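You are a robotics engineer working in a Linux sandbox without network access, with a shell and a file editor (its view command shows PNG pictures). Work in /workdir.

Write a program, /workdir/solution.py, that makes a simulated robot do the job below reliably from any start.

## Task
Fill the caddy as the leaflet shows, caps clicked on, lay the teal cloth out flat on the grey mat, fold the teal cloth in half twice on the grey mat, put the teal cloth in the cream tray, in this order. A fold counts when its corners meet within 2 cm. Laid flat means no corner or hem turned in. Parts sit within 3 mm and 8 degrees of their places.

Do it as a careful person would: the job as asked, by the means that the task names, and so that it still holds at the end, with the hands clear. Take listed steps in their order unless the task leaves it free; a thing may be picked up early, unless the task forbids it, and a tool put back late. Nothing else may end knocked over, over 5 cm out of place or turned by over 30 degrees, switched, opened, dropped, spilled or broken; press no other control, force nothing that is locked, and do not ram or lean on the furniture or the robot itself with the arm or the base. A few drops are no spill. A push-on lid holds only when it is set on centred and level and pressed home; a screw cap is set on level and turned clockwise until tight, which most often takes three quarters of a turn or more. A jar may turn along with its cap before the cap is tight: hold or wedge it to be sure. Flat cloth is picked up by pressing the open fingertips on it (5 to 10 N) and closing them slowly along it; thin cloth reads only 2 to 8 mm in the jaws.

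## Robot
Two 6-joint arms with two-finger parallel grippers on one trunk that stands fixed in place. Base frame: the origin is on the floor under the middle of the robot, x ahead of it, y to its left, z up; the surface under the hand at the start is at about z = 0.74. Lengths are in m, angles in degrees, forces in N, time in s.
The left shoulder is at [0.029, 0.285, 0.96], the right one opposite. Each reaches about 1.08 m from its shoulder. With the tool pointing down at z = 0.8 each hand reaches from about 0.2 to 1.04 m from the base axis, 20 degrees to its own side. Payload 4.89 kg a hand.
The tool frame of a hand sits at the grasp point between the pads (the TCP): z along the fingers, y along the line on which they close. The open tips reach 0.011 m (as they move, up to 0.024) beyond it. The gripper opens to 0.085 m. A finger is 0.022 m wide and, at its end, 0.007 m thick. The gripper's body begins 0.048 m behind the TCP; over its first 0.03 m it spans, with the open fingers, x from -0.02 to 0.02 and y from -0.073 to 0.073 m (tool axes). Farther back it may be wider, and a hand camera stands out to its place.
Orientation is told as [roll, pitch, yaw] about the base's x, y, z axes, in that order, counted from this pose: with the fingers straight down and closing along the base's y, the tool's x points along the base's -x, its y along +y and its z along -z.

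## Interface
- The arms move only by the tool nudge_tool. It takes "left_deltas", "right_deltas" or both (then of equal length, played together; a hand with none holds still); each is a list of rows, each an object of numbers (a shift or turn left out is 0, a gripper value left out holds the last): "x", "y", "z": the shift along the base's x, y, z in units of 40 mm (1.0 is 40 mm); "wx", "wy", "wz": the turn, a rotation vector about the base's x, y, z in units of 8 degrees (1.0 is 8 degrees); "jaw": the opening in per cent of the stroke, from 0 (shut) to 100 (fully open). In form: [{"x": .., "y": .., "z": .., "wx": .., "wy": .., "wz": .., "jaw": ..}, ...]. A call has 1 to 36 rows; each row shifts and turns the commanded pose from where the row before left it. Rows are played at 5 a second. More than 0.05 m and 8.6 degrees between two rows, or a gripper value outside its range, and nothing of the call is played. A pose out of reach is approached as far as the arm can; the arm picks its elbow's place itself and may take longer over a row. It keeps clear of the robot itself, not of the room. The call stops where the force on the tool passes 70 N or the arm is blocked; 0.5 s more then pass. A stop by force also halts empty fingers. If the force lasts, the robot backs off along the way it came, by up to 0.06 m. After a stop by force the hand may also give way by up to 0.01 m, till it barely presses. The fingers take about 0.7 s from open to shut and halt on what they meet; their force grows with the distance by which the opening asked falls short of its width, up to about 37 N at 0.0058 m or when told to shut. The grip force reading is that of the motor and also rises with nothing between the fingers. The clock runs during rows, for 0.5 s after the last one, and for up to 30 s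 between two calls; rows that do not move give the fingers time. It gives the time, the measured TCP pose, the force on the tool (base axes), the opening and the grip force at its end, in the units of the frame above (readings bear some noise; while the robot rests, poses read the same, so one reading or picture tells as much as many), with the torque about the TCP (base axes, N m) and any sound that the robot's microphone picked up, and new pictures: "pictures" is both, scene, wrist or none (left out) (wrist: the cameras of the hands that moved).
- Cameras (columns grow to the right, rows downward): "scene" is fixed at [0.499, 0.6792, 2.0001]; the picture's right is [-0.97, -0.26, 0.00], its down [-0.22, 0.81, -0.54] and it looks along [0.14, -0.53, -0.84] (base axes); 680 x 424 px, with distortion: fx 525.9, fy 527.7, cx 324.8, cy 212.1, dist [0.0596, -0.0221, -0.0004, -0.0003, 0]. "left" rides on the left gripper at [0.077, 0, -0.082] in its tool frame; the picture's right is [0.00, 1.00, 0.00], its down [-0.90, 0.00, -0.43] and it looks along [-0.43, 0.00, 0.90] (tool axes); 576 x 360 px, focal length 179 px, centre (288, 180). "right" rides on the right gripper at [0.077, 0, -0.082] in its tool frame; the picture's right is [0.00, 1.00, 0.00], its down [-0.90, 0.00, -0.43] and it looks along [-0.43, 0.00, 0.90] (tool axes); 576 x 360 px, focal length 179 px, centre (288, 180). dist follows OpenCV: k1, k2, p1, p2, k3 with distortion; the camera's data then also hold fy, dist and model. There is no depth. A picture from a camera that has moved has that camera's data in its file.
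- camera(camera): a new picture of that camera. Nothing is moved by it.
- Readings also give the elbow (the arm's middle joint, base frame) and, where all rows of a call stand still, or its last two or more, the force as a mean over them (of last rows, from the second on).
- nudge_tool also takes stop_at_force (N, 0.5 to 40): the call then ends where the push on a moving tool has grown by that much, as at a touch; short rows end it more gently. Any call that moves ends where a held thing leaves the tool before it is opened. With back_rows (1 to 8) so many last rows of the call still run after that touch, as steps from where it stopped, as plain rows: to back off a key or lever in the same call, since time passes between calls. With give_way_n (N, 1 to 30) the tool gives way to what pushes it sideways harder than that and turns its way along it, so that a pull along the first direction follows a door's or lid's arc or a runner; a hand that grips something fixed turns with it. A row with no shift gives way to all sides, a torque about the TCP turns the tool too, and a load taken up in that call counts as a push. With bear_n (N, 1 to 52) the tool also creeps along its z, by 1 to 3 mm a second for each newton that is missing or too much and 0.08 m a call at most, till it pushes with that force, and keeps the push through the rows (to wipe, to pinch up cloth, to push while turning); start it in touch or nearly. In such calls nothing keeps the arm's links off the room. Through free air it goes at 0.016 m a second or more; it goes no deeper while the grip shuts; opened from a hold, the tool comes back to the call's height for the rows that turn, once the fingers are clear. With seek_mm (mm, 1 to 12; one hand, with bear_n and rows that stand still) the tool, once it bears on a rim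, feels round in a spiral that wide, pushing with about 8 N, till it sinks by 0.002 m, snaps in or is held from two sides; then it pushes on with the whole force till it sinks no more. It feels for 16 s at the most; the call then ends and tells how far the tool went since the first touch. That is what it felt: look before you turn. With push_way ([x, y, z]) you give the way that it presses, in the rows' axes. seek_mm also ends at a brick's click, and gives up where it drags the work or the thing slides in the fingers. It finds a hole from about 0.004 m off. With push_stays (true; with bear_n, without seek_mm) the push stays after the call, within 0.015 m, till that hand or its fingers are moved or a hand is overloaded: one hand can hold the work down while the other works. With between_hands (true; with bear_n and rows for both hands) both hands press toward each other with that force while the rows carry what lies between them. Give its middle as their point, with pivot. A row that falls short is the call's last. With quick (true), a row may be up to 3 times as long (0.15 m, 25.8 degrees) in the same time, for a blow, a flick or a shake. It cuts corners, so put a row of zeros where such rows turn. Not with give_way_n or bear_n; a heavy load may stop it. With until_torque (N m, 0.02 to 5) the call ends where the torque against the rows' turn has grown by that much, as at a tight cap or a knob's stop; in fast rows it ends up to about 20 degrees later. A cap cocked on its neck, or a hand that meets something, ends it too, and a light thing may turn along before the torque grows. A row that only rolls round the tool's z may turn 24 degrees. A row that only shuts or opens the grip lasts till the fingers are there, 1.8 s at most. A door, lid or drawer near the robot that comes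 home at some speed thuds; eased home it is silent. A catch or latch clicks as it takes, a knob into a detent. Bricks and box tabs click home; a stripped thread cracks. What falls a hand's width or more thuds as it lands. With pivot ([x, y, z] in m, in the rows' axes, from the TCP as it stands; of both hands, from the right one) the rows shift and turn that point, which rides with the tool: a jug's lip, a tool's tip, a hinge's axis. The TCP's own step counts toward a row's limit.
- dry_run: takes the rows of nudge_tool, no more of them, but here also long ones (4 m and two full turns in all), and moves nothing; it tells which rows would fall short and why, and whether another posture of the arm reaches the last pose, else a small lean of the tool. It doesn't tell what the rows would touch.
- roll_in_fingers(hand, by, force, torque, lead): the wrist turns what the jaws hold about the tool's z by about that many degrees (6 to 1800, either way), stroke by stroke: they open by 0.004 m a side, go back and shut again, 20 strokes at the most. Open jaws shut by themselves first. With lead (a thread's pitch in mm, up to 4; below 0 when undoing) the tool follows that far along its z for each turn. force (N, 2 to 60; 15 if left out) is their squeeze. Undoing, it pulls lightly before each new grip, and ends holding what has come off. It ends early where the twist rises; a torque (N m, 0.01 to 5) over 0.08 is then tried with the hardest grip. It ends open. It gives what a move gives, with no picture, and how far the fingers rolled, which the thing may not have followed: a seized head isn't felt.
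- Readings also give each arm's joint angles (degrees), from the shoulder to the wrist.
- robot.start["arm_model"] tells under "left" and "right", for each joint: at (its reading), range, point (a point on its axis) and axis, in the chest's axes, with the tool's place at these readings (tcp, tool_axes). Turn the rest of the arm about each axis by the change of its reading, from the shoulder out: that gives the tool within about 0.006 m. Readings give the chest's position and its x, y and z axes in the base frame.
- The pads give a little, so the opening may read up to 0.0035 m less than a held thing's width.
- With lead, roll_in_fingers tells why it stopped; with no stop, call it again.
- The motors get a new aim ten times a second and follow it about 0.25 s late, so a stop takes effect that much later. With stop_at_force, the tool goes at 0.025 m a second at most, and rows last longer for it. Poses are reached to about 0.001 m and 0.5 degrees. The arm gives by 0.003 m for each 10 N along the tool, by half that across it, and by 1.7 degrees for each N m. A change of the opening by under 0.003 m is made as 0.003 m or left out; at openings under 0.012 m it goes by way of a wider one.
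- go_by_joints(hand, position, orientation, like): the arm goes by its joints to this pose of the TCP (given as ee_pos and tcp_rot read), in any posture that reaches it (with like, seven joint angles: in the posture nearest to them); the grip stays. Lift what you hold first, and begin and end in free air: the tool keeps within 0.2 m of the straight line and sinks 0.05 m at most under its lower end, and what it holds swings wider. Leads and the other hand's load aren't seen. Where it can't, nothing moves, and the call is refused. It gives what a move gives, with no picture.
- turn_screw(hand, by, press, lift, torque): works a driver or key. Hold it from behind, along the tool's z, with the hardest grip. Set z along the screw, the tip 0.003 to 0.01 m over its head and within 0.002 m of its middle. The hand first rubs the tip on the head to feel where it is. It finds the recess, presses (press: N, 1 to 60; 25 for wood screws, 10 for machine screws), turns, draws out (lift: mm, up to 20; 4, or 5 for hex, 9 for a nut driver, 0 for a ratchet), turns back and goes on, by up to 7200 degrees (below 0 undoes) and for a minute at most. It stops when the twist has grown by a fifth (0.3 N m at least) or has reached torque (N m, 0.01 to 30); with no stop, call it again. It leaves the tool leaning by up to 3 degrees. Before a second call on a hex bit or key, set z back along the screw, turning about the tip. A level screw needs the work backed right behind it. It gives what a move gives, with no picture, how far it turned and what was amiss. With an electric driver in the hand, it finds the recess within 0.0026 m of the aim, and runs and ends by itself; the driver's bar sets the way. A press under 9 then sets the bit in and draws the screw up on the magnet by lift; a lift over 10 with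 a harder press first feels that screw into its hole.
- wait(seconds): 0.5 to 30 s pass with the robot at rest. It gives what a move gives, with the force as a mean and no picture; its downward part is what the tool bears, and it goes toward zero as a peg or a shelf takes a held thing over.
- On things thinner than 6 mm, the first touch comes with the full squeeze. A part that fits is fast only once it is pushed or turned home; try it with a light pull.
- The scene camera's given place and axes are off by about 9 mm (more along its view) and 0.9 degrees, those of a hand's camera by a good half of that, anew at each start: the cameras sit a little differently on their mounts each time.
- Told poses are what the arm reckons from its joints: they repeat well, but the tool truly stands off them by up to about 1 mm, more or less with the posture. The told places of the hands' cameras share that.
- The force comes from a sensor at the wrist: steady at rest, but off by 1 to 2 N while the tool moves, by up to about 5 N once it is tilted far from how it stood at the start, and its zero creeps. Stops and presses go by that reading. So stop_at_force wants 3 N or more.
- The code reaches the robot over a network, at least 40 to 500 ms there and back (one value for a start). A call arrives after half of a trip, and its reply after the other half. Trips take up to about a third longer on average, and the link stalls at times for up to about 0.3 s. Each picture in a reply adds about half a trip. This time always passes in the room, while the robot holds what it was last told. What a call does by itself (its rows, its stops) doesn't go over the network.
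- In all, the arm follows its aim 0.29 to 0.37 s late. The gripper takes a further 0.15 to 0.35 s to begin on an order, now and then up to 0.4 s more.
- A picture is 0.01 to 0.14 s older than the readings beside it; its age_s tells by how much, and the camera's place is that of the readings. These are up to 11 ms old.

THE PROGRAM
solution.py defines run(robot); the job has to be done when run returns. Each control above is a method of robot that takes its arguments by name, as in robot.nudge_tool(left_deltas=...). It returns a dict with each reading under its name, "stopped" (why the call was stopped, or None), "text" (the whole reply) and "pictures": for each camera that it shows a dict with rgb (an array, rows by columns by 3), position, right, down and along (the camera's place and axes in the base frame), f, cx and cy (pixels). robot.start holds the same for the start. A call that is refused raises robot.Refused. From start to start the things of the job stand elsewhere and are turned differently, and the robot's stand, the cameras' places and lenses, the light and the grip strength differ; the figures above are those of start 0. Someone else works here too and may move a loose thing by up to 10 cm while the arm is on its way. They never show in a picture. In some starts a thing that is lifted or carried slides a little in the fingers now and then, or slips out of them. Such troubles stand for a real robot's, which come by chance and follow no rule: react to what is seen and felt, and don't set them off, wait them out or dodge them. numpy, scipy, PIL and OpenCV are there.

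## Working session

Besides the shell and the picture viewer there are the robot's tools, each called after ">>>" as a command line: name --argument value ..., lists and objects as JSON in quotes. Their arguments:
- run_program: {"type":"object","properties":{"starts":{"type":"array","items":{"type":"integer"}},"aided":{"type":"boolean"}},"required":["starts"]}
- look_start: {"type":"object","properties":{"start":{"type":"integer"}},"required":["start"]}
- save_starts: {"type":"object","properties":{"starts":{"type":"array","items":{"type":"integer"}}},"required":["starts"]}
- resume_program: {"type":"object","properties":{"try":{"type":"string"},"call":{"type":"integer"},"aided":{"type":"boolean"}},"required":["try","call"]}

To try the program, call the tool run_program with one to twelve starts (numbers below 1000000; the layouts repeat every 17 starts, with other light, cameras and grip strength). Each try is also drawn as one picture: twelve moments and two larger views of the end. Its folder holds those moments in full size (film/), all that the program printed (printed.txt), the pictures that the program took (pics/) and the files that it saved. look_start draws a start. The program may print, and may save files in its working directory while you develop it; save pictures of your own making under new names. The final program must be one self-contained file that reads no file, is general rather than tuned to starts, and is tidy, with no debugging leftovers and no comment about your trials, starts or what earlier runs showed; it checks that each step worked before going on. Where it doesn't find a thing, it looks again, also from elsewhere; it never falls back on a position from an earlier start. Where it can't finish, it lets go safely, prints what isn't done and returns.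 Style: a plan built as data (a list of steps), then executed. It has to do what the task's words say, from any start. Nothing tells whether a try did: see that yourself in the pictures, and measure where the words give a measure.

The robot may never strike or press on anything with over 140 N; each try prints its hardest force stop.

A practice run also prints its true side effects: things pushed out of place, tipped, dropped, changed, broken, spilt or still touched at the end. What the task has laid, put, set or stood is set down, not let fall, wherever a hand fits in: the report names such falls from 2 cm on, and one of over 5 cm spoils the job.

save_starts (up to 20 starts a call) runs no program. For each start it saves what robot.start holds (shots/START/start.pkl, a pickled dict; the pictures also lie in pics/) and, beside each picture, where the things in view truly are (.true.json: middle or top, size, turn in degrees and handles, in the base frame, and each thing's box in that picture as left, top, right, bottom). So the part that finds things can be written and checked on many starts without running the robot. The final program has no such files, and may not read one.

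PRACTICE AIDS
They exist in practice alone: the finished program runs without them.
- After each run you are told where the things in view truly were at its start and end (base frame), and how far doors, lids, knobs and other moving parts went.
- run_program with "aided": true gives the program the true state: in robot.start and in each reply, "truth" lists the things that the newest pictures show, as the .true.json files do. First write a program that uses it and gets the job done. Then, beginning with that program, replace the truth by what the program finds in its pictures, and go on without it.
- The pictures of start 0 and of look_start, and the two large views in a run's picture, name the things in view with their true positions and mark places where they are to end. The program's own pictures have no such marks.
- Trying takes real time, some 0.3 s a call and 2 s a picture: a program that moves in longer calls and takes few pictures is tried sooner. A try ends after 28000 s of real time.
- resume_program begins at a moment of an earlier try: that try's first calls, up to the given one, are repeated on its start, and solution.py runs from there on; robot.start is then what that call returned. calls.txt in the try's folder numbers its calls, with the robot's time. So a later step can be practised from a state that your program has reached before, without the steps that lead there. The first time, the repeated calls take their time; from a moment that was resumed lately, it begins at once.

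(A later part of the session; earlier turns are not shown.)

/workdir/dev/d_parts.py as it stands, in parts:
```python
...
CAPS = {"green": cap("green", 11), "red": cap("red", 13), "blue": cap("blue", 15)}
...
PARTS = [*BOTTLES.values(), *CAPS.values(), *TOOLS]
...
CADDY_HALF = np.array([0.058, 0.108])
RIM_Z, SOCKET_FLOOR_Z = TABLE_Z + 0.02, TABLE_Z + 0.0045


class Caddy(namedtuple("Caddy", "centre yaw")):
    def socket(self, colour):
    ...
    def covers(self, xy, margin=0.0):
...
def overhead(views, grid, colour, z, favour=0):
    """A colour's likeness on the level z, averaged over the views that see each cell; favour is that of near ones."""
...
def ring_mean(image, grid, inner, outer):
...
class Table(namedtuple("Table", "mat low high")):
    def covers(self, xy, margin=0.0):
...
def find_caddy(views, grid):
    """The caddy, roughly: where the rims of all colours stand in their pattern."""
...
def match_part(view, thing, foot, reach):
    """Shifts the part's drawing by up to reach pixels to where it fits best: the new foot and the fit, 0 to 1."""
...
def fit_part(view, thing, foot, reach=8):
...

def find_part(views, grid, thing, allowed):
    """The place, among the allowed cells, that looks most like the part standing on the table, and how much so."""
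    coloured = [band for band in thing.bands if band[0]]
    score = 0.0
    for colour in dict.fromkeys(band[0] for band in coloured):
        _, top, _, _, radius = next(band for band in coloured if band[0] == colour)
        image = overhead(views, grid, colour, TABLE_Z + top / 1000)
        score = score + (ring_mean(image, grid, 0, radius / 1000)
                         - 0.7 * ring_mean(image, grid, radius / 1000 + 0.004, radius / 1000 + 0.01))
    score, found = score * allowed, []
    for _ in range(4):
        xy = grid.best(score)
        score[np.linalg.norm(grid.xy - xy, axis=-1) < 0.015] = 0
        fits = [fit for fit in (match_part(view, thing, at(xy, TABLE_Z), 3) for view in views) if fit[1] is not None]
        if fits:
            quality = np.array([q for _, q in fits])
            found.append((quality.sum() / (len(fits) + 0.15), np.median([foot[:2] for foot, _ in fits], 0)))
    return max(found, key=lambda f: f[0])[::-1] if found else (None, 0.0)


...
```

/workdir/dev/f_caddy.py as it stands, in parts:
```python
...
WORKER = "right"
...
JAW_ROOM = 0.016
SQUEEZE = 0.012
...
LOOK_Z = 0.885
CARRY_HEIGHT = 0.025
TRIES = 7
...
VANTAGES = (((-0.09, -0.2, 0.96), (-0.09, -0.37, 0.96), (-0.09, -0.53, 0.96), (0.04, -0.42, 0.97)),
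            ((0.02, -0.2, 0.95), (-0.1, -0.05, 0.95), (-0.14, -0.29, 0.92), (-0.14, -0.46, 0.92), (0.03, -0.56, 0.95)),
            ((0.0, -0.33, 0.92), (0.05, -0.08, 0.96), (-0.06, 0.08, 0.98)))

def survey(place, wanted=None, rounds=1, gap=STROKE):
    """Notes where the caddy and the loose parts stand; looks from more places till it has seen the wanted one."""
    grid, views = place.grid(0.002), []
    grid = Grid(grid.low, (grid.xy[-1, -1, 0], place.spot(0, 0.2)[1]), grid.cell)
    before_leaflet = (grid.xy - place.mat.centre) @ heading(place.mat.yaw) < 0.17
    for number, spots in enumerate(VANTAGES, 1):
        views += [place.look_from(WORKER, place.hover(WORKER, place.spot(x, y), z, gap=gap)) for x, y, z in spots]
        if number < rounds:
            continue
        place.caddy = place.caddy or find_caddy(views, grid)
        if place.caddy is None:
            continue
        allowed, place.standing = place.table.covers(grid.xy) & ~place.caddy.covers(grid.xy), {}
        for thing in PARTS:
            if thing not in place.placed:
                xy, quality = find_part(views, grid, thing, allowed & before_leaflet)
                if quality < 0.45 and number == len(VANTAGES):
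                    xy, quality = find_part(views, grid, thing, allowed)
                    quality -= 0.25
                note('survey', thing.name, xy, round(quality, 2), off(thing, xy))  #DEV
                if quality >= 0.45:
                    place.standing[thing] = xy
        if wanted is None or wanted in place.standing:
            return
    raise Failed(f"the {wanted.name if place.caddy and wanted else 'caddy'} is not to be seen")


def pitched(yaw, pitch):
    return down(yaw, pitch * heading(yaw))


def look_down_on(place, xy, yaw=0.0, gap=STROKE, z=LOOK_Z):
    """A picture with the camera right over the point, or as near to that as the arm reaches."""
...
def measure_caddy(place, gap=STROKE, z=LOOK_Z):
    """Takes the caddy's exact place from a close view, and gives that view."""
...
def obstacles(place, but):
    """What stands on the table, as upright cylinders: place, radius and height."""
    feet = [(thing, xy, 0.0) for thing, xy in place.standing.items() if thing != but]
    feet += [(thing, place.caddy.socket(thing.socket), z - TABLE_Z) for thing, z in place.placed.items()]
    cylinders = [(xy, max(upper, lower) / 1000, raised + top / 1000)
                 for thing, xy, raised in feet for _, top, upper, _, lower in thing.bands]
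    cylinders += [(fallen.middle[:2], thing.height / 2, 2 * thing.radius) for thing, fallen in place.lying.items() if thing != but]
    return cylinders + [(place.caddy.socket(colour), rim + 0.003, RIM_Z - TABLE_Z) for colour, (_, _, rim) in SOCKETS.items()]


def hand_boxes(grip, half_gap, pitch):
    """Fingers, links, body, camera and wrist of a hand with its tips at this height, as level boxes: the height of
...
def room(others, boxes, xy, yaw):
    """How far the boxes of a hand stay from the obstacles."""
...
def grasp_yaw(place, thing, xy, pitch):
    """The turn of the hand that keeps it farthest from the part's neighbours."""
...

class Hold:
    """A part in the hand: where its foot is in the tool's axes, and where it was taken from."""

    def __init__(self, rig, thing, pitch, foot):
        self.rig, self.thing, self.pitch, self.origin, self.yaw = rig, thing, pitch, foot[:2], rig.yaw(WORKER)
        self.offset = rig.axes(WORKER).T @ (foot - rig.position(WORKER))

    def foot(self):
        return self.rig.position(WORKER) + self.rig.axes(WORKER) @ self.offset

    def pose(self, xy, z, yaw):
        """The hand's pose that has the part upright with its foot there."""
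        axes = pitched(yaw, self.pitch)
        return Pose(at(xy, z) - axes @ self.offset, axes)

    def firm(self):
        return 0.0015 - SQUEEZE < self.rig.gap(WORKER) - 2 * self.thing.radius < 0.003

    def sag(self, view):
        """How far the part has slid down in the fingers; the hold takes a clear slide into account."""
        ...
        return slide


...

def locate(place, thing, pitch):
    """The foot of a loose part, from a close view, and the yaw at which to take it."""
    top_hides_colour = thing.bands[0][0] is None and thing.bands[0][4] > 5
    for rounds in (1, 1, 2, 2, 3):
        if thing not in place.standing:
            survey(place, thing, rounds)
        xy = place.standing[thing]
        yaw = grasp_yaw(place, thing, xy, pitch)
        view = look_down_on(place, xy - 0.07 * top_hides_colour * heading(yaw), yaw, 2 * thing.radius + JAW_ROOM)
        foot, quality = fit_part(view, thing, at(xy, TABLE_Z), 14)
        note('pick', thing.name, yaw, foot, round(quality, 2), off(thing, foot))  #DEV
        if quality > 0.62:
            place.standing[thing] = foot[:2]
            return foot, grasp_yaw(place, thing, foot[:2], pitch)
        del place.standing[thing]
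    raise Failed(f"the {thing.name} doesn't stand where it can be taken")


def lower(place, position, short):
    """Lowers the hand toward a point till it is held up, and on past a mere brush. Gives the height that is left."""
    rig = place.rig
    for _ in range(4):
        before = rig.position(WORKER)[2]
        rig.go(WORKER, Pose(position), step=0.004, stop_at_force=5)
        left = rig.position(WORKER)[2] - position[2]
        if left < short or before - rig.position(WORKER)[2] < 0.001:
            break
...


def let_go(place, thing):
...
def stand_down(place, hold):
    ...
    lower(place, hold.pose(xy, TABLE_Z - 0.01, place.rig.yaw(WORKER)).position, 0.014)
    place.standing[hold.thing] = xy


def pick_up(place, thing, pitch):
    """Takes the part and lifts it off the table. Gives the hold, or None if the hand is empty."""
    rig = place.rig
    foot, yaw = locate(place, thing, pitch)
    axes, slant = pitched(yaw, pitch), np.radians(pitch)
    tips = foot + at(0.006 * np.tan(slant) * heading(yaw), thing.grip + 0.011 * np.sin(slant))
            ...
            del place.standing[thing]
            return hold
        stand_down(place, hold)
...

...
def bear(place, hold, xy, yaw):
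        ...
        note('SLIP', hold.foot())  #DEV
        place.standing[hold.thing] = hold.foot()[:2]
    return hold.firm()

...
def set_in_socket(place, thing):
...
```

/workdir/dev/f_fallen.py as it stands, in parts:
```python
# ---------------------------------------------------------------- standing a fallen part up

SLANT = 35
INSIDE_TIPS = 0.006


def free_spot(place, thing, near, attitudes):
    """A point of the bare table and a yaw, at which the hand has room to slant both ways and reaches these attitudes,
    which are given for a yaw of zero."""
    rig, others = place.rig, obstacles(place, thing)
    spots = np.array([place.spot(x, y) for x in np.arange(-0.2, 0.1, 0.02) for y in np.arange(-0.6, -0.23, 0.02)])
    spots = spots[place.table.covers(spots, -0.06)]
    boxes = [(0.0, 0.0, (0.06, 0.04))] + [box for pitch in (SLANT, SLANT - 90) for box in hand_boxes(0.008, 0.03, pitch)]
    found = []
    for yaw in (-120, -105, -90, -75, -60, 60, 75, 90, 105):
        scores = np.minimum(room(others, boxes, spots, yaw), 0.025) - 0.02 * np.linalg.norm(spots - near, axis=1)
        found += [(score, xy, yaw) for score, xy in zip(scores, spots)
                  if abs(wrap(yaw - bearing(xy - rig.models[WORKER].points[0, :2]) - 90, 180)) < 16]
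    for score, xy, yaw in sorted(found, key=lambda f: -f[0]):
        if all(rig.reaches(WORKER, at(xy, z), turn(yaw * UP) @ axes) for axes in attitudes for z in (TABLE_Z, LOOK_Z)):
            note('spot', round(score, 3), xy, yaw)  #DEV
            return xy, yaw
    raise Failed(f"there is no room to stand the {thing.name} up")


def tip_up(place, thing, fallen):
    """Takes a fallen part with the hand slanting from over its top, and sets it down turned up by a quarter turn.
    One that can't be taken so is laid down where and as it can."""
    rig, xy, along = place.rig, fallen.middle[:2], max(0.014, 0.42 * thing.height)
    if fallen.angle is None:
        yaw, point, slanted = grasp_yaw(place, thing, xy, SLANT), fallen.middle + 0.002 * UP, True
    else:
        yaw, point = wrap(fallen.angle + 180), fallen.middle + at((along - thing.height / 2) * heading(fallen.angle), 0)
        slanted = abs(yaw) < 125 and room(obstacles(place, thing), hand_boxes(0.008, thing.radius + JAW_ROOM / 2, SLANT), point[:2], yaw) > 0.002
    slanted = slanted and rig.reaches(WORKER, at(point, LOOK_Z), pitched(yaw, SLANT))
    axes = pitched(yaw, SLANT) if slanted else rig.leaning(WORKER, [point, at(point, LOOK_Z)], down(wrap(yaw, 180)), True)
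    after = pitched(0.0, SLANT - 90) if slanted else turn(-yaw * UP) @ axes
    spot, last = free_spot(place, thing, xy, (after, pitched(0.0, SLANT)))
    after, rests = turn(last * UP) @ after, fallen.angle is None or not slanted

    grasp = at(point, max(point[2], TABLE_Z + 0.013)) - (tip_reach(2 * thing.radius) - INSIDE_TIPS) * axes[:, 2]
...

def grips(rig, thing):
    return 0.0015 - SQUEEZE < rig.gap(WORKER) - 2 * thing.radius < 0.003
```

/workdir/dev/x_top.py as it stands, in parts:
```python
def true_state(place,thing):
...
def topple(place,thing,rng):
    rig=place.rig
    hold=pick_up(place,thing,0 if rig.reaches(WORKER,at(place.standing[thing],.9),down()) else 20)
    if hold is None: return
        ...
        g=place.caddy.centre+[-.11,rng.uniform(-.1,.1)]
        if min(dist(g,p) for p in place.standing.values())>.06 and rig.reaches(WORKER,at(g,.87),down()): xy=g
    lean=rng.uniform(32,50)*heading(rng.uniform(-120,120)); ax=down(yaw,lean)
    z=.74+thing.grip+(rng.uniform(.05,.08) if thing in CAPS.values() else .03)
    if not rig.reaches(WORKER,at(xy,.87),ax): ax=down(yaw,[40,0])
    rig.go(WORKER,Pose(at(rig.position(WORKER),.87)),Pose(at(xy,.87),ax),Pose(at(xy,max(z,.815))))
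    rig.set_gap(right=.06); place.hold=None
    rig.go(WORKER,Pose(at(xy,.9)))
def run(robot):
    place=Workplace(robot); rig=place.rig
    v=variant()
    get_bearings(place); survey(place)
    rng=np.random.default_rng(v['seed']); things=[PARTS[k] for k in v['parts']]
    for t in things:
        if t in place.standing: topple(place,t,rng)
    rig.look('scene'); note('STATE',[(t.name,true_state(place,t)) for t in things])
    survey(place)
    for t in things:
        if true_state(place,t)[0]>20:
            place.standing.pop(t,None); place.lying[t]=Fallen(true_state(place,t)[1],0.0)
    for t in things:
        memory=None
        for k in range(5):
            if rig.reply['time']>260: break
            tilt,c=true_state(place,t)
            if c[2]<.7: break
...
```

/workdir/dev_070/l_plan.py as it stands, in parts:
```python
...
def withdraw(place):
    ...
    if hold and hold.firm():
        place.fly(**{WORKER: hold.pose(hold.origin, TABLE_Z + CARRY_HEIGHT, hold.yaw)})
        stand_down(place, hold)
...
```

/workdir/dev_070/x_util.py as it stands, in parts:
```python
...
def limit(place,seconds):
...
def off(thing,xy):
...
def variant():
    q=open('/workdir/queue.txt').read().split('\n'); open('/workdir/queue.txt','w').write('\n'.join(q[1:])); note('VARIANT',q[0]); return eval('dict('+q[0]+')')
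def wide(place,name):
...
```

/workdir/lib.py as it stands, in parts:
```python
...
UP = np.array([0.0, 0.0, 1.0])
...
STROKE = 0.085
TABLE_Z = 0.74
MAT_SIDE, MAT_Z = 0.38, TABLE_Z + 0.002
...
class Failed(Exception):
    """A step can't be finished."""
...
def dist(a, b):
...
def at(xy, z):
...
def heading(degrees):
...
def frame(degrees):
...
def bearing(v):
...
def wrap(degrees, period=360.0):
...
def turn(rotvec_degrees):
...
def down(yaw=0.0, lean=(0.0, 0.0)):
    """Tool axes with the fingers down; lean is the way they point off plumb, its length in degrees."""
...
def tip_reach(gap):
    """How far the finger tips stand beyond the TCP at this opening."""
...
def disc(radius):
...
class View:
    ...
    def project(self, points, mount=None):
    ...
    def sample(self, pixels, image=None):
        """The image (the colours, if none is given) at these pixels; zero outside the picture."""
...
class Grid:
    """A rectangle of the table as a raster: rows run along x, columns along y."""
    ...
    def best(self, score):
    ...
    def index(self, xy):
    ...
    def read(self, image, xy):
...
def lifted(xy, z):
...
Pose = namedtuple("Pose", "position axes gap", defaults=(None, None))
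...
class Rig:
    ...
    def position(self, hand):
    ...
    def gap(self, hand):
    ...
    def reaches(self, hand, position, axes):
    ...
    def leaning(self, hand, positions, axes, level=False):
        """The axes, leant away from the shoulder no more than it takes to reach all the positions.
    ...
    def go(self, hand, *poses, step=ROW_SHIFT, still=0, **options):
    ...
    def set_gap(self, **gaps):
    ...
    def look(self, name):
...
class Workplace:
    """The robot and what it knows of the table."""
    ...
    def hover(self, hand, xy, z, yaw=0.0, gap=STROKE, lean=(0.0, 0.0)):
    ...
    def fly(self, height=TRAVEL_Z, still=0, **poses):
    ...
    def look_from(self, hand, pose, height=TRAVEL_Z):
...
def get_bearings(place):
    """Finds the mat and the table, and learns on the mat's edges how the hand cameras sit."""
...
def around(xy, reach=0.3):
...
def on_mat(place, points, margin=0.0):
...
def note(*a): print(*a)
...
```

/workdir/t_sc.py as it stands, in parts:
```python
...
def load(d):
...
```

```bash
cd /workdir; python3 - <<'E'
def sub(f,a,b):
    s=open(f).read(); assert s.count(a)==1,(f,a,s.count(a)); open(f,'w').write(s.replace(a,b))
def between(f,a,b,new):
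    s=open(f).read(); i=s.index(a); j=s.index(b,i) if b else len(s); open(f,'w').write(s[:i]+new+s[j:])
f='dev/d_parts.py'
between(f,'def find_part(',None,'''def find_part(views, grid, thing, allowed, floor):
    """The foot, among the allowed cells, that looks most like that of the part standing there, and how much so."""
    coloured = [band for band in thing.bands if band[0]]
    score = 0.0
    for colour in dict.fromkeys(band[0] for band in coloured):
        _, top, _, _, radius = next(band for band in coloured if band[0] == colour)
        image = overhead(views, grid, colour, floor + top / 1000)
        score = score + (ring_mean(image, grid, 0, radius / 1000)
                         - 0.7 * ring_mean(image, grid, radius / 1000 + 0.004, radius / 1000 + 0.01))
    score, found = score * allowed, [(None, 0.0)]
    for _ in range(4):
        xy = grid.best(score)
        score[np.linalg.norm(grid.xy - xy, axis=-1) < 0.015] = 0
        fits = [fit for fit in (match_part(view, thing, at(xy, floor), 3) for view in views) if fit[1] is not None]
        if fits:
            found.append((np.median([foot for foot, _ in fits], 0), sum(quality for _, quality in fits) / (len(fits) + 0.15)))
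    return max(found, key=lambda f: f[1])


# A part on its side has its top pointing the way of angle. One on its head has no angle.
Fallen = namedtuple("Fallen", "middle angle")


def find_fallen(views, grid, thing, allowed, floor):
    """The place, among the allowed cells, that looks most like the part lying on its side, and how much so."""
    reach = int((thing.height / 2 + thing.radius) / grid.cell)
    offsets = np.stack(np.mgrid[-reach:reach + 1, -reach:reach + 1], -1) * grid.cell
    images = {colour: overhead(views, grid, colour or "dark", floor + thing.radius, 6) for colour, *_ in thing.bands}

    def total(colour, mask):
        return cv2.filter2D(images[colour], -1, mask.astype(np.float32), borderType=cv2.BORDER_CONSTANT)

    found = []
    for angle in np.arange(0, 360, 7.5):
        along, beside = np.moveaxis(1000 * (offsets @ frame(angle) + [thing.height / 2, 0.0]), -1, 0)
        layers = dict.fromkeys(images, False)
        for colour, top, upper, bottom, lower in thing.bands:
            radius = np.interp(along, [bottom, top], [lower, upper], left=0, right=0)
            layers[colour] |= np.abs(beside) < radius
        body = np.any([*layers.values()], 0)
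        near = cv2.dilate(body.astype(np.uint8), disc(0.005 / grid.cell))
        fits = [2 * total(colour, layer) / (total(colour, near if colour == thing.socket else body) + layer.sum())
                for colour, layer in layers.items()]
        score = np.average(fits, 0, [np.sqrt(layer.sum()) for layer in layers.values()]) * allowed
        found.append((Fallen(at(grid.best(score), floor + thing.radius), angle), float(score.max())))
    return max(found, key=lambda f: f[1])


def how_fallen(view, thing, foot, standing):
    """How the part lies in a close view in which it looks this much like standing; None if it doesn't lie there.

    The outline of a squat part says little, but its top is evenly lit, its side is not, and a cap's inside is dark."""
    fallen, lying = find_fallen([view], around(foot[:2], 0.07), thing, 1.0, foot[2])
    squat = thing.height < 2.4 * thing.radius

    def light(share, angles):
        points = foot[:2] + share * thing.bands[0][2] / 1000 * np.array([heading(angle) for angle in angles])
        return view.sample(view.project(lifted(points, foot[2] + thing.height))).max(-1).mean() + 1

    bulge = light(0.2, range(0, 360, 30)) / light(0.75, range(0, 360, 15))
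    note('fell?', thing.name, round(standing, 2), round(lying, 2), round(bulge, 2))  #DEV
    if squat and bulge < 0.6 and standing > STANDS:
        return Fallen(foot + thing.height / 2 * UP, None)
    if lying < max(STANDS, standing - 0.11) or squat and bulge < 1.045:
        return None
    if abs(thing.height - 2 * thing.radius) < 0.005:
        return fallen._replace(angle=max((fallen.angle, fallen.angle + 90), key=lambda a: light(0.75, (a, a + 180))))
    return fallen


''')
sub(f,'''RIM_Z, SOCKET_FLOOR_Z = TABLE_Z + 0.02, TABLE_Z + 0.0045
''','''RIM_Z, SOCKET_FLOOR_Z = TABLE_Z + 0.02, TABLE_Z + 0.0045
# How well a part's drawing must fit in views from afar, and in a close one.
SHOWS, STANDS = 0.45, 0.62
''')
f='dev/f_caddy.py'
between(f,'def survey(','def pitched(','''def note_part(place, views, grid, thing, regions):
    """Notes where the part stands, or else lies. A region is its cells, its level, and the doubt about a find there."""
    for allowed, floor, doubt in regions:
        apart = np.linalg.norm(grid.xy - place.caddy.socket(thing.socket), axis=-1) > 0.03
        foot, standing = find_part(views, grid, thing, allowed & apart, floor)
        note('survey', thing.name, foot, round(standing, 2), off(thing, foot))  #DEV
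        if standing >= SHOWS + doubt + 0.15:
            place.standing[thing] = foot
            return
        fallen, lying = find_fallen(views, grid, thing, allowed & (apart | (thing not in CAPS.values())), floor)
        note('survey lying', fallen, round(lying, 2))  #DEV
        if lying >= max(SHOWS + doubt, standing) + 0.12:
            place.lying[thing] = fallen
            return
        if standing >= SHOWS + doubt:
            place.standing[thing] = foot
            return


def survey(place, wanted=None, rounds=1, gap=STROKE):
    """Notes where the caddy and the loose parts are; looks from more places till it has seen the wanted one."""
    grid, views = place.grid(0.002), []
    grid = Grid(grid.low, (grid.xy[-1, -1, 0], place.spot(0, 0.2)[1]), grid.cell)
    before_leaflet = (grid.xy - place.mat.centre) @ heading(place.mat.yaw) < 0.17
    for number, spots in enumerate(VANTAGES, 1):
        views += [place.look_from(WORKER, place.hover(WORKER, place.spot(x, y), z, gap=gap)) for x, y, z in spots]
        if number < rounds:
            continue
        place.caddy = place.caddy or find_caddy(views, grid)
        if place.caddy is None:
            continue
        caddy = place.caddy.covers(grid.xy)
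        table = place.table.covers(grid.xy) & ~caddy
        regions = [(table & before_leaflet, TABLE_Z, 0.0)]
        if number == len(VANTAGES):
            regions += [(caddy, RIM_Z, 0.05), (caddy, SOCKET_FLOOR_Z, 0.05), (table, TABLE_Z, 0.25)]
        place.standing, place.lying = {}, {}
        for thing in PARTS:
            if thing not in place.placed:
                note_part(place, views, grid, thing, regions)
        if wanted is None or wanted in place.standing or wanted in place.lying:
            return
    raise Failed(f"the {wanted.name if place.caddy and wanted else 'caddy'} is not to be seen")


''')
sub(f,'''    feet = [(thing, xy, 0.0) for thing, xy in place.standing.items() if thing != but]''','''    feet = [(thing, foot[:2], foot[2] - TABLE_Z) for thing, foot in place.standing.items() if thing != but]''')
sub(f,'''    cylinders += [(fallen.middle[:2], thing.height / 2, 2 * thing.radius) for thing, fallen in place.lying.items() if thing != but]''',
'''    cylinders += [(fallen.middle[:2], thing.height / 2, fallen.middle[2] + thing.radius - TABLE_Z)
                  for thing, fallen in place.lying.items() if thing != but]''')
sub(f,'''class Hold:
''','''def grips(rig, thing):
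    return 0.0015 - SQUEEZE < rig.gap(WORKER) - 2 * thing.radius < 0.003


class Hold:
''')
sub(f,'''        return 0.0015 - SQUEEZE < self.rig.gap(WORKER) - 2 * self.thing.radius < 0.003''','''        return grips(self.rig, self.thing)''')
between(f,'def locate(','def lower(','''def locate(place, thing, pitch):
    """The foot of a loose part, from a close view, and the yaw at which to take it. A fallen one is stood up first."""
    top_hides_colour, misses = thing.bands[0][0] is None and thing.bands[0][4] > 5, 0
    for _ in range(2 * TRIES):
        if thing not in place.standing and thing not in place.lying:
            survey(place, thing, min(1 + misses // 2, len(VANTAGES)))
        lay = place.lying.pop(thing, None)
        foot = lay.middle - thing.radius * UP if lay else place.standing.pop(thing)
        yaw = grasp_yaw(place, thing, foot[:2], pitch)
        aside = 0.07 * (top_hides_colour and not lay) * heading(yaw)
        view = look_down_on(place, foot[:2] - aside, yaw, 2 * thing.radius + JAW_ROOM)
        seen, quality = fit_part(view, thing, foot, 14)
        note('pick', thing.name, yaw, seen, round(quality, 2), off(thing, seen))  #DEV
        fallen = how_fallen(view, thing, seen if quality > STANDS else foot, quality)
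        if fallen:
            tip_up(place, thing, fallen, lay)
        elif quality > STANDS:
            place.standing[thing] = seen
            return seen, grasp_yaw(place, thing, seen[:2], pitch)
        else:
            misses += 1
    raise Failed(f"the {thing.name} doesn't stand where it can be taken")


''')
sub(f,'''    place.standing[hold.thing] = xy
''','''    place.standing[hold.thing] = at(xy, hold.floor)
''')
sub(f,'''        self.rig, self.thing, self.pitch, self.origin, self.yaw = rig, thing, pitch, foot[:2], rig.yaw(WORKER)
''','''        self.rig, self.thing, self.pitch = rig, thing, pitch
        self.origin, self.floor, self.yaw = foot[:2], foot[2], rig.yaw(WORKER)
''')
sub(f,'''        place.standing[hold.thing] = hold.foot()[:2]
''','''        place.standing[hold.thing] = at(hold.foot(), TABLE_Z)
''')
sub('dev/l_plan.py','hold.pose(hold.origin, TABLE_Z + CARRY_HEIGHT, hold.yaw)','hold.pose(hold.origin, hold.floor + CARRY_HEIGHT, hold.yaw)')
open('dev/f_fallen.py','w').write('''# ---------------------------------------------------------------- standing a fallen part up

SLANT = 35
INSIDE_TIPS = 0.006


def free_spot(place, thing, near, about):
    """A point and a yaw, near those given, at which the hand has room to slant sideways both ways."""
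    rig, others = place.rig, obstacles(place, thing)
    spots = np.array([place.spot(x, y) for x in np.arange(-0.15, 0.1, 0.02) for y in np.arange(-0.54, 0.06, 0.02)
                      if abs(y + MAT_SIDE / 2) > 0.045])
    spots = spots[place.table.covers(spots, -0.06) & (np.linalg.norm(spots, axis=1) > 0.53)]
    cost = 0.01 * np.linalg.norm(spots - near, axis=1) + [0.004 * on_mat(place, xy) for xy in spots]
    boxes = [(0.0, 0.0, (0.06, 0.04))] + hand_boxes(0.008, 0.03, SLANT) + hand_boxes(0.008, 0.03, SLANT - 90)
    found = []
    for yaw in (-120, -105, -90, -75, -60, 60, 75, 90, 105):
        scores = np.minimum(room(others, boxes, spots, yaw), 0.018) - cost - 1e-5 * abs(wrap(yaw - about))
        found += [(score, xy, yaw) for score, xy in zip(scores, spots)
                  if abs(wrap(yaw - bearing(xy - rig.models[WORKER].points[0, :2]) - 90, 180)) < 16]
    for score, xy, yaw in sorted(found, key=lambda f: -f[0]):
        if all(rig.reaches(WORKER, at(xy, z), pitched(yaw, pitch)) for pitch in (SLANT, SLANT - 90) for z in (TABLE_Z, LOOK_Z)):
            note('spot', round(score, 3), xy, yaw)  #DEV
            return at(xy, MAT_Z if on_mat(place, xy) else TABLE_Z), yaw
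    raise Failed(f"there is no room to stand the {thing.name} up")


def move_fallen(place, thing, point, axes, goal, last_axes, height):
    """Grips the part at a point of its axis, and sets that point down at the goal. False if the part isn't held."""
    rig = place.rig
    grasp = point + max(TABLE_Z + 0.013 - point[2], 0) * UP - (tip_reach(2 * thing.radius) - INSIDE_TIPS) * axes[:, 2]
    place.fly(LOOK_Z, 1, **{WORKER: Pose(at(grasp, height), axes, 2 * thing.radius + JAW_ROOM)})
    short = lower(place, grasp, 0.002)
    goal = goal - last_axes @ axes.T @ (point - rig.position(WORKER))
    if short < thing.radius + INSIDE_TIPS:
        rig.set_gap(**{WORKER: 2 * thing.radius - SQUEEZE})
    note('grasp', round(1000 * short, 1), rig.gap(WORKER))  #DEV
    if grips(rig, thing):
        rig.go(WORKER, Pose(at(grasp, height)), Pose(at(goal, height), last_axes), Pose(goal + 0.015 * UP), step=0.015, still=1)
    held = grips(rig, thing)
    if held:
        short = lower(place, goal - 0.012 * UP, 0.02)
        note('set', round(1000 * short - 12, 1))  #DEV
    let_go(place, thing)
    return held


def tip_up(place, thing, fallen, lay):
    """Lays a fallen part where there is room. Once it lies there, takes it with the hand slanting from over its top,
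    and sets it down turned up by a quarter turn. lay is how it lay when last known."""
    rig, xy, angle = place.rig, fallen.middle[:2], fallen.angle
    if angle is not None and lay and (thing in CAPS.values() or on_mat(place, xy)):
        angle = lay.angle + wrap(angle - lay.angle, 180)
    spot, last = free_spot(place, thing, xy, -90 if angle is None else angle + 180)
    ready = dist(xy, spot[:2]) < 0.04 and (angle is None or abs(wrap(angle + 180 - last)) < 30)
    along = max(0.014, 0.42 * thing.height)
    if angle is None:
        point, yaw = fallen.middle + 0.002 * UP, last if ready else grasp_yaw(place, thing, xy, 0)
    else:
        point, yaw = fallen.middle + at((along - thing.height / 2) * heading(angle), 0), wrap(angle + 180)
    if ready:
        axes, last_axes, height = pitched(yaw, SLANT), pitched(last, SLANT - 90), point[2] + 0.06
    else:
        axes = rig.leaning(WORKER, [point, at(point, LOOK_Z)], down(wrap(yaw, 180)), True)
        last_axes, height = turn((last - yaw) * UP) @ axes, LOOK_Z
    upright = ready and angle is not None
    goal = spot + (along if upright else thing.radius) * UP
    note('tip_up', thing.name, ready, angle, fallen.middle)  #DEV
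    if not move_fallen(place, thing, point, axes, goal, last_axes, height):
        place.lying[thing] = fallen._replace(angle=angle or 0.0)
    elif upright:
        place.standing[thing] = spot
    else:
        place.lying[thing] = Fallen(goal, last + 180)


''')
s=open('dev/x_top.py').read(); i=s.index('def run(')
s=s[:i].replace("at(place.standing[thing],.9)","at(place.standing[thing][:2],.9)").replace("dist(g,p)","dist(g,p[:2])")
s=s.replace("    lean=rng","    if CADDY: xy=place.caddy.centre+[rng.uniform(-.04,0),rng.uniform(-.07,.07)]\n    lean=rng").replace("max(z,.815)","max(z+.02*CADDY,.815)").replace("rng.uniform(32,50)","rng.uniform(*((5,30) if CADDY else (35,52)))")
s+='''def run(robot):
    global CADDY
    place=Workplace(robot); rig=place.rig
    v=variant(); CADDY=v['caddy']
    get_bearings(place); measure_caddy(place)
    rng=np.random.default_rng(v['seed']); t=PARTS[v['part']]
    for k in range(3):
        topple(place,t,rng); rig.look('scene'); note('STATE',t.name,true_state(place,t))
        if true_state(place,t)[0]>20 or CADDY: break
        place.standing[t]=at(true_state(place,t)[1],TABLE_Z)
    place.standing[t]=at(rig.position(WORKER),TABLE_Z)
    limit(place,330)
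    if t in CAPS.values():
        pick_up(place,t,0)
    else: set_in_socket(place,t)
    rig.look('scene'); note('FINAL',t.name,true_state(place,t))
'''
open('dev/x_top.py','w').write(s)
q=[(2,0),(1,0),(0,0),(3,0),(4,0),(5,0),(6,0),(7,0),(8,0),(2,1),(9,1),(0,1)]
open('queue.txt','w').write('\n'.join(f'seed={i+20},part={p},caddy={c}' for i,(p,c) in enumerate(q)))
E
grep -n "standing" dev/[e-l]_*.py dev/x_util.py | grep -v "^dev/f_fallen" | cut -c1-150; ./mk.sh dev/x_util.py dev/x_top.py && python3 undef.py
cat > t_v.py <<'E'
from replay import *
import pickle,time
for s,n,name,t,vs in pickle.load(open('v/fallen71.pkl','rb')):
    thing=next(t for t in PARTS if t.name==name); v=vs[0]; foot=at(t['centre'],TABLE_Z)+[.003,-.002,0]
    seen,q=fit_part(v,thing,foot,14); f=how_fallen(v,thing,seen if q>STANDS else foot,q)
    kind='up' if f is None else 'head' if f.angle is None else 'side'
    ok=kind=={0:'up',1:'side',2:'head'}[round(t['tilt']/90)] and (kind!='side' or abs(wrap(f.angle-t['yaw']-90,180))<12)
    if not ok: print(s,n,name,t['tilt'],t['yaw'],f)
print('done')
E
python3 t_v.py
```

```text
dev/e_room.py:13:        self.standing, self.lying, self.placed = {}, {}, {}
dev/f_caddy.py:21:        foot, standing = find_part(views, grid, thing, allowed & apart, floor)
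dev/f_caddy.py:22:        note('survey', thing.name, foot, round(standing, 2), off(thing, foot))  #DEV
dev/f_caddy.py:23:        if standing >= SHOWS + doubt + 0.15:
dev/f_caddy.py:24:            place.standing[thing] = foot
dev/f_caddy.py:28:        if lying >= max(SHOWS + doubt, standing) + 0.12:
dev/f_caddy.py:31:        if standing >= SHOWS + doubt:
dev/f_caddy.py:32:            place.standing[thing] = foot
dev/f_caddy.py:53:        place.standing, place.lying = {}, {}
dev/f_caddy.py:57:        if wanted is None or wanted in place.standing or wanted in place.lying:
dev/f_caddy.py:89:    feet = [(thing, foot[:2], foot[2] - TABLE_Z) for thing, foot in place.standing.items() if thing != but]
dev/f_caddy.py:198:        if thing not in place.standing and thing not in place.lying:
dev/f_caddy.py:201:        foot = lay.middle - thing.radius * UP if lay else place.standing.pop(thing)
dev/f_caddy.py:211:            place.standing[thing] = seen
dev/f_caddy.py:242:    place.standing[hold.thing] = at(xy, hold.floor)
dev/f_caddy.py:263:            del place.standing[thing]
dev/f_caddy.py:284:        place.standing[hold.thing] = at(hold.foot(), TABLE_Z)
dev/f_caddy.py:352:            place.standing.pop(thing, None)
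dev/f_caddy.py:398:                place.standing.pop(thing, None)
undefined {'opener'}
done
```

```bash
cd /workdir; python3 - <<'E'
def sub(f,a,b):
    s=open(f).read(); assert s.count(a)==1,(f,a,s.count(a)); open(f,'w').write(s.replace(a,b))
sub('dev/d_parts.py','Fallen(foot + thing.height / 2 * UP, None)','Fallen(foot + thing.radius * UP, None)')
sub('dev/d_parts.py','# A part on its side has its top pointing the way of angle. One on its head has no angle.',
 '# A part on its side has its top pointing the way of angle; one on its head has no angle. middle is a radius high.')
sub('dev/f_fallen.py','fallen.middle + 0.002 * UP, last','fallen.middle, last')
f='dev/f_caddy.py'
sub(f,'''        place.standing[hold.thing] = at(hold.foot(), TABLE_Z)
''','')
sub(f,'''    foot, yaw = locate(place, thing, pitch)
''','''    foot, yaw = locate(place, thing, pitch)
''')
sub(f,'''            place.standing[thing] = seen
            return seen''','''            return seen''')
sub(f,'''            del place.standing[thing]
            return hold''','''            return hold''')
s=open('dev/x_top.py').read()
s=s.replace("    place.standing[t]=at(rig.position(WORKER),TABLE_Z)\n","    place.standing.pop(t,None)\n")
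open('dev/x_top.py','w').write(s)
E
./mk.sh dev/x_util.py dev/x_top.py && python3 undef.py; sed -n '/^def locate/,/^def bring_over/p' dev/f_caddy.py | grep -v DEV
```

```text
undefined {'opener'}
def locate(place, thing, pitch):
    """The foot of a loose part, from a close view, and the yaw at which to take it. A fallen one is stood up first."""
    top_hides_colour, misses = thing.bands[0][0] is None and thing.bands[0][4] > 5, 0
    for _ in range(2 * TRIES):
        if thing not in place.standing and thing not in place.lying:
            survey(place, thing, min(1 + misses // 2, len(VANTAGES)))
        lay = place.lying.pop(thing, None)
        foot = lay.middle - thing.radius * UP if lay else place.standing.pop(thing)
        yaw = grasp_yaw(place, thing, foot[:2], pitch)
        aside = 0.07 * (top_hides_colour and not lay) * heading(yaw)
        view = look_down_on(place, foot[:2] - aside, yaw, 2 * thing.radius + JAW_ROOM)
        seen, quality = fit_part(view, thing, foot, 14)
        fallen = how_fallen(view, thing, seen if quality > STANDS else foot, quality)
        if fallen:
            tip_up(place, thing, fallen, lay)
        elif quality > STANDS:
            return seen, grasp_yaw(place, thing, seen[:2], pitch)
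        else:
            misses += 1
    raise Failed(f"the {thing.name} doesn't stand where it can be taken")


def lower(place, position, short):
    """Lowers the hand toward a point till it is held up, and on past a mere brush. Gives the height that is left."""
    rig = place.rig
    for _ in range(4):
        before = rig.position(WORKER)[2]
        rig.go(WORKER, Pose(position), step=0.004, stop_at_force=5)
        left = rig.position(WORKER)[2] - position[2]
        if left < short or before - rig.position(WORKER)[2] < 0.001:
            break
    return left


def let_go(place, thing):
    rig, place.hold = place.rig, None
    rig.set_gap(**{WORKER: 2 * thing.radius + 0.009})
    here = rig.position(WORKER)
    rig.shift(0.015, **{WORKER: Pose(here + (thing.height - thing.grip + 0.01) * UP)})
    rig.shift(**{WORKER: Pose(at(here, max(LOOK_Z, rig.position(WORKER)[2])))})


def stand_down(place, hold):
    """Sets the part down on the table where it is."""
    xy = hold.foot()[:2]
    lower(place, hold.pose(xy, TABLE_Z - 0.01, place.rig.yaw(WORKER)).position, 0.014)
    place.standing[hold.thing] = at(xy, hold.floor)


def pick_up(place, thing, pitch):
    """Takes the part and lifts it off the table. Gives the hold, or None if the hand is empty."""
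    rig = place.rig
    foot, yaw = locate(place, thing, pitch)
    axes, slant = pitched(yaw, pitch), np.radians(pitch)
    tips = foot + at(0.006 * np.tan(slant) * heading(yaw), thing.grip + 0.011 * np.sin(slant))
    grasp = tips - tip_reach(2 * thing.radius) * axes[:, 2]
    rig.go(WORKER, Pose(at(grasp, LOOK_Z), axes), Pose(grasp + (thing.height - thing.grip + 0.012) * UP), still=1)
    seen, quality = fit_part(rig.look(WORKER), thing, foot, 6)
    if quality < 0.5 or dist(seen, foot) > 0.005 or lower(place, grasp, 0.002) > 0.002:
        rig.go(WORKER, Pose(at(rig.position(WORKER), LOOK_Z)))
        return None
    rig.go(WORKER, Pose(grasp, axes), still=1)
    hold = place.hold = Hold(rig, thing, pitch, foot)
    rig.set_gap(**{WORKER: 2 * thing.radius - SQUEEZE})
    if hold.firm() and rig.go(WORKER, Pose(grasp + CARRY_HEIGHT * UP), step=0.01, still=1) and hold.firm():
        if hold.sag(rig.look(WORKER)) == 0:
            return hold
        stand_down(place, hold)
    let_go(place, thing)
    return None


def pitch_for(place, thing):
    """How far the fingers must point forward for the arm to reach the part's place in the caddy."""
    xy = place.caddy.socket(thing.socket)
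    for pitch in range(0, 45, 5):
        if place.rig.reaches(WORKER, at(xy + [0.004, 0], LOOK_Z + 0.01), pitched(place.caddy.yaw, pitch)):
            break
    return pitch


def bear(place, hold, xy, yaw):
    """Carries the part to over this point; False if it fell on the way."""
    place.rig.go(WORKER, *low_way(place, hold, xy, yaw), step=0.0145, still=1)
    if not hold.firm():
    return hold.firm()


def put_back(place, hold):
    if bear(place, hold, hold.origin, hold.yaw):
        stand_down(place, hold)


def bring_over(place, hold, beside, z):
```

```bash
cd /workdir; python3 - <<'E'
def sub(f,a,b):
    s=open(f).read(); assert s.count(a)==1,(f,a,s.count(a)); open(f,'w').write(s.replace(a,b))
sub('dev/f_caddy.py','''    if not hold.firm():
        note('SLIP', hold.foot())  #DEV
''','''    if not hold.firm(): note('SLIP', hold.foot())  #DEV
''')
E
./mk.sh dev/x_util.py dev/x_top.py
```

```text
(no output)
```

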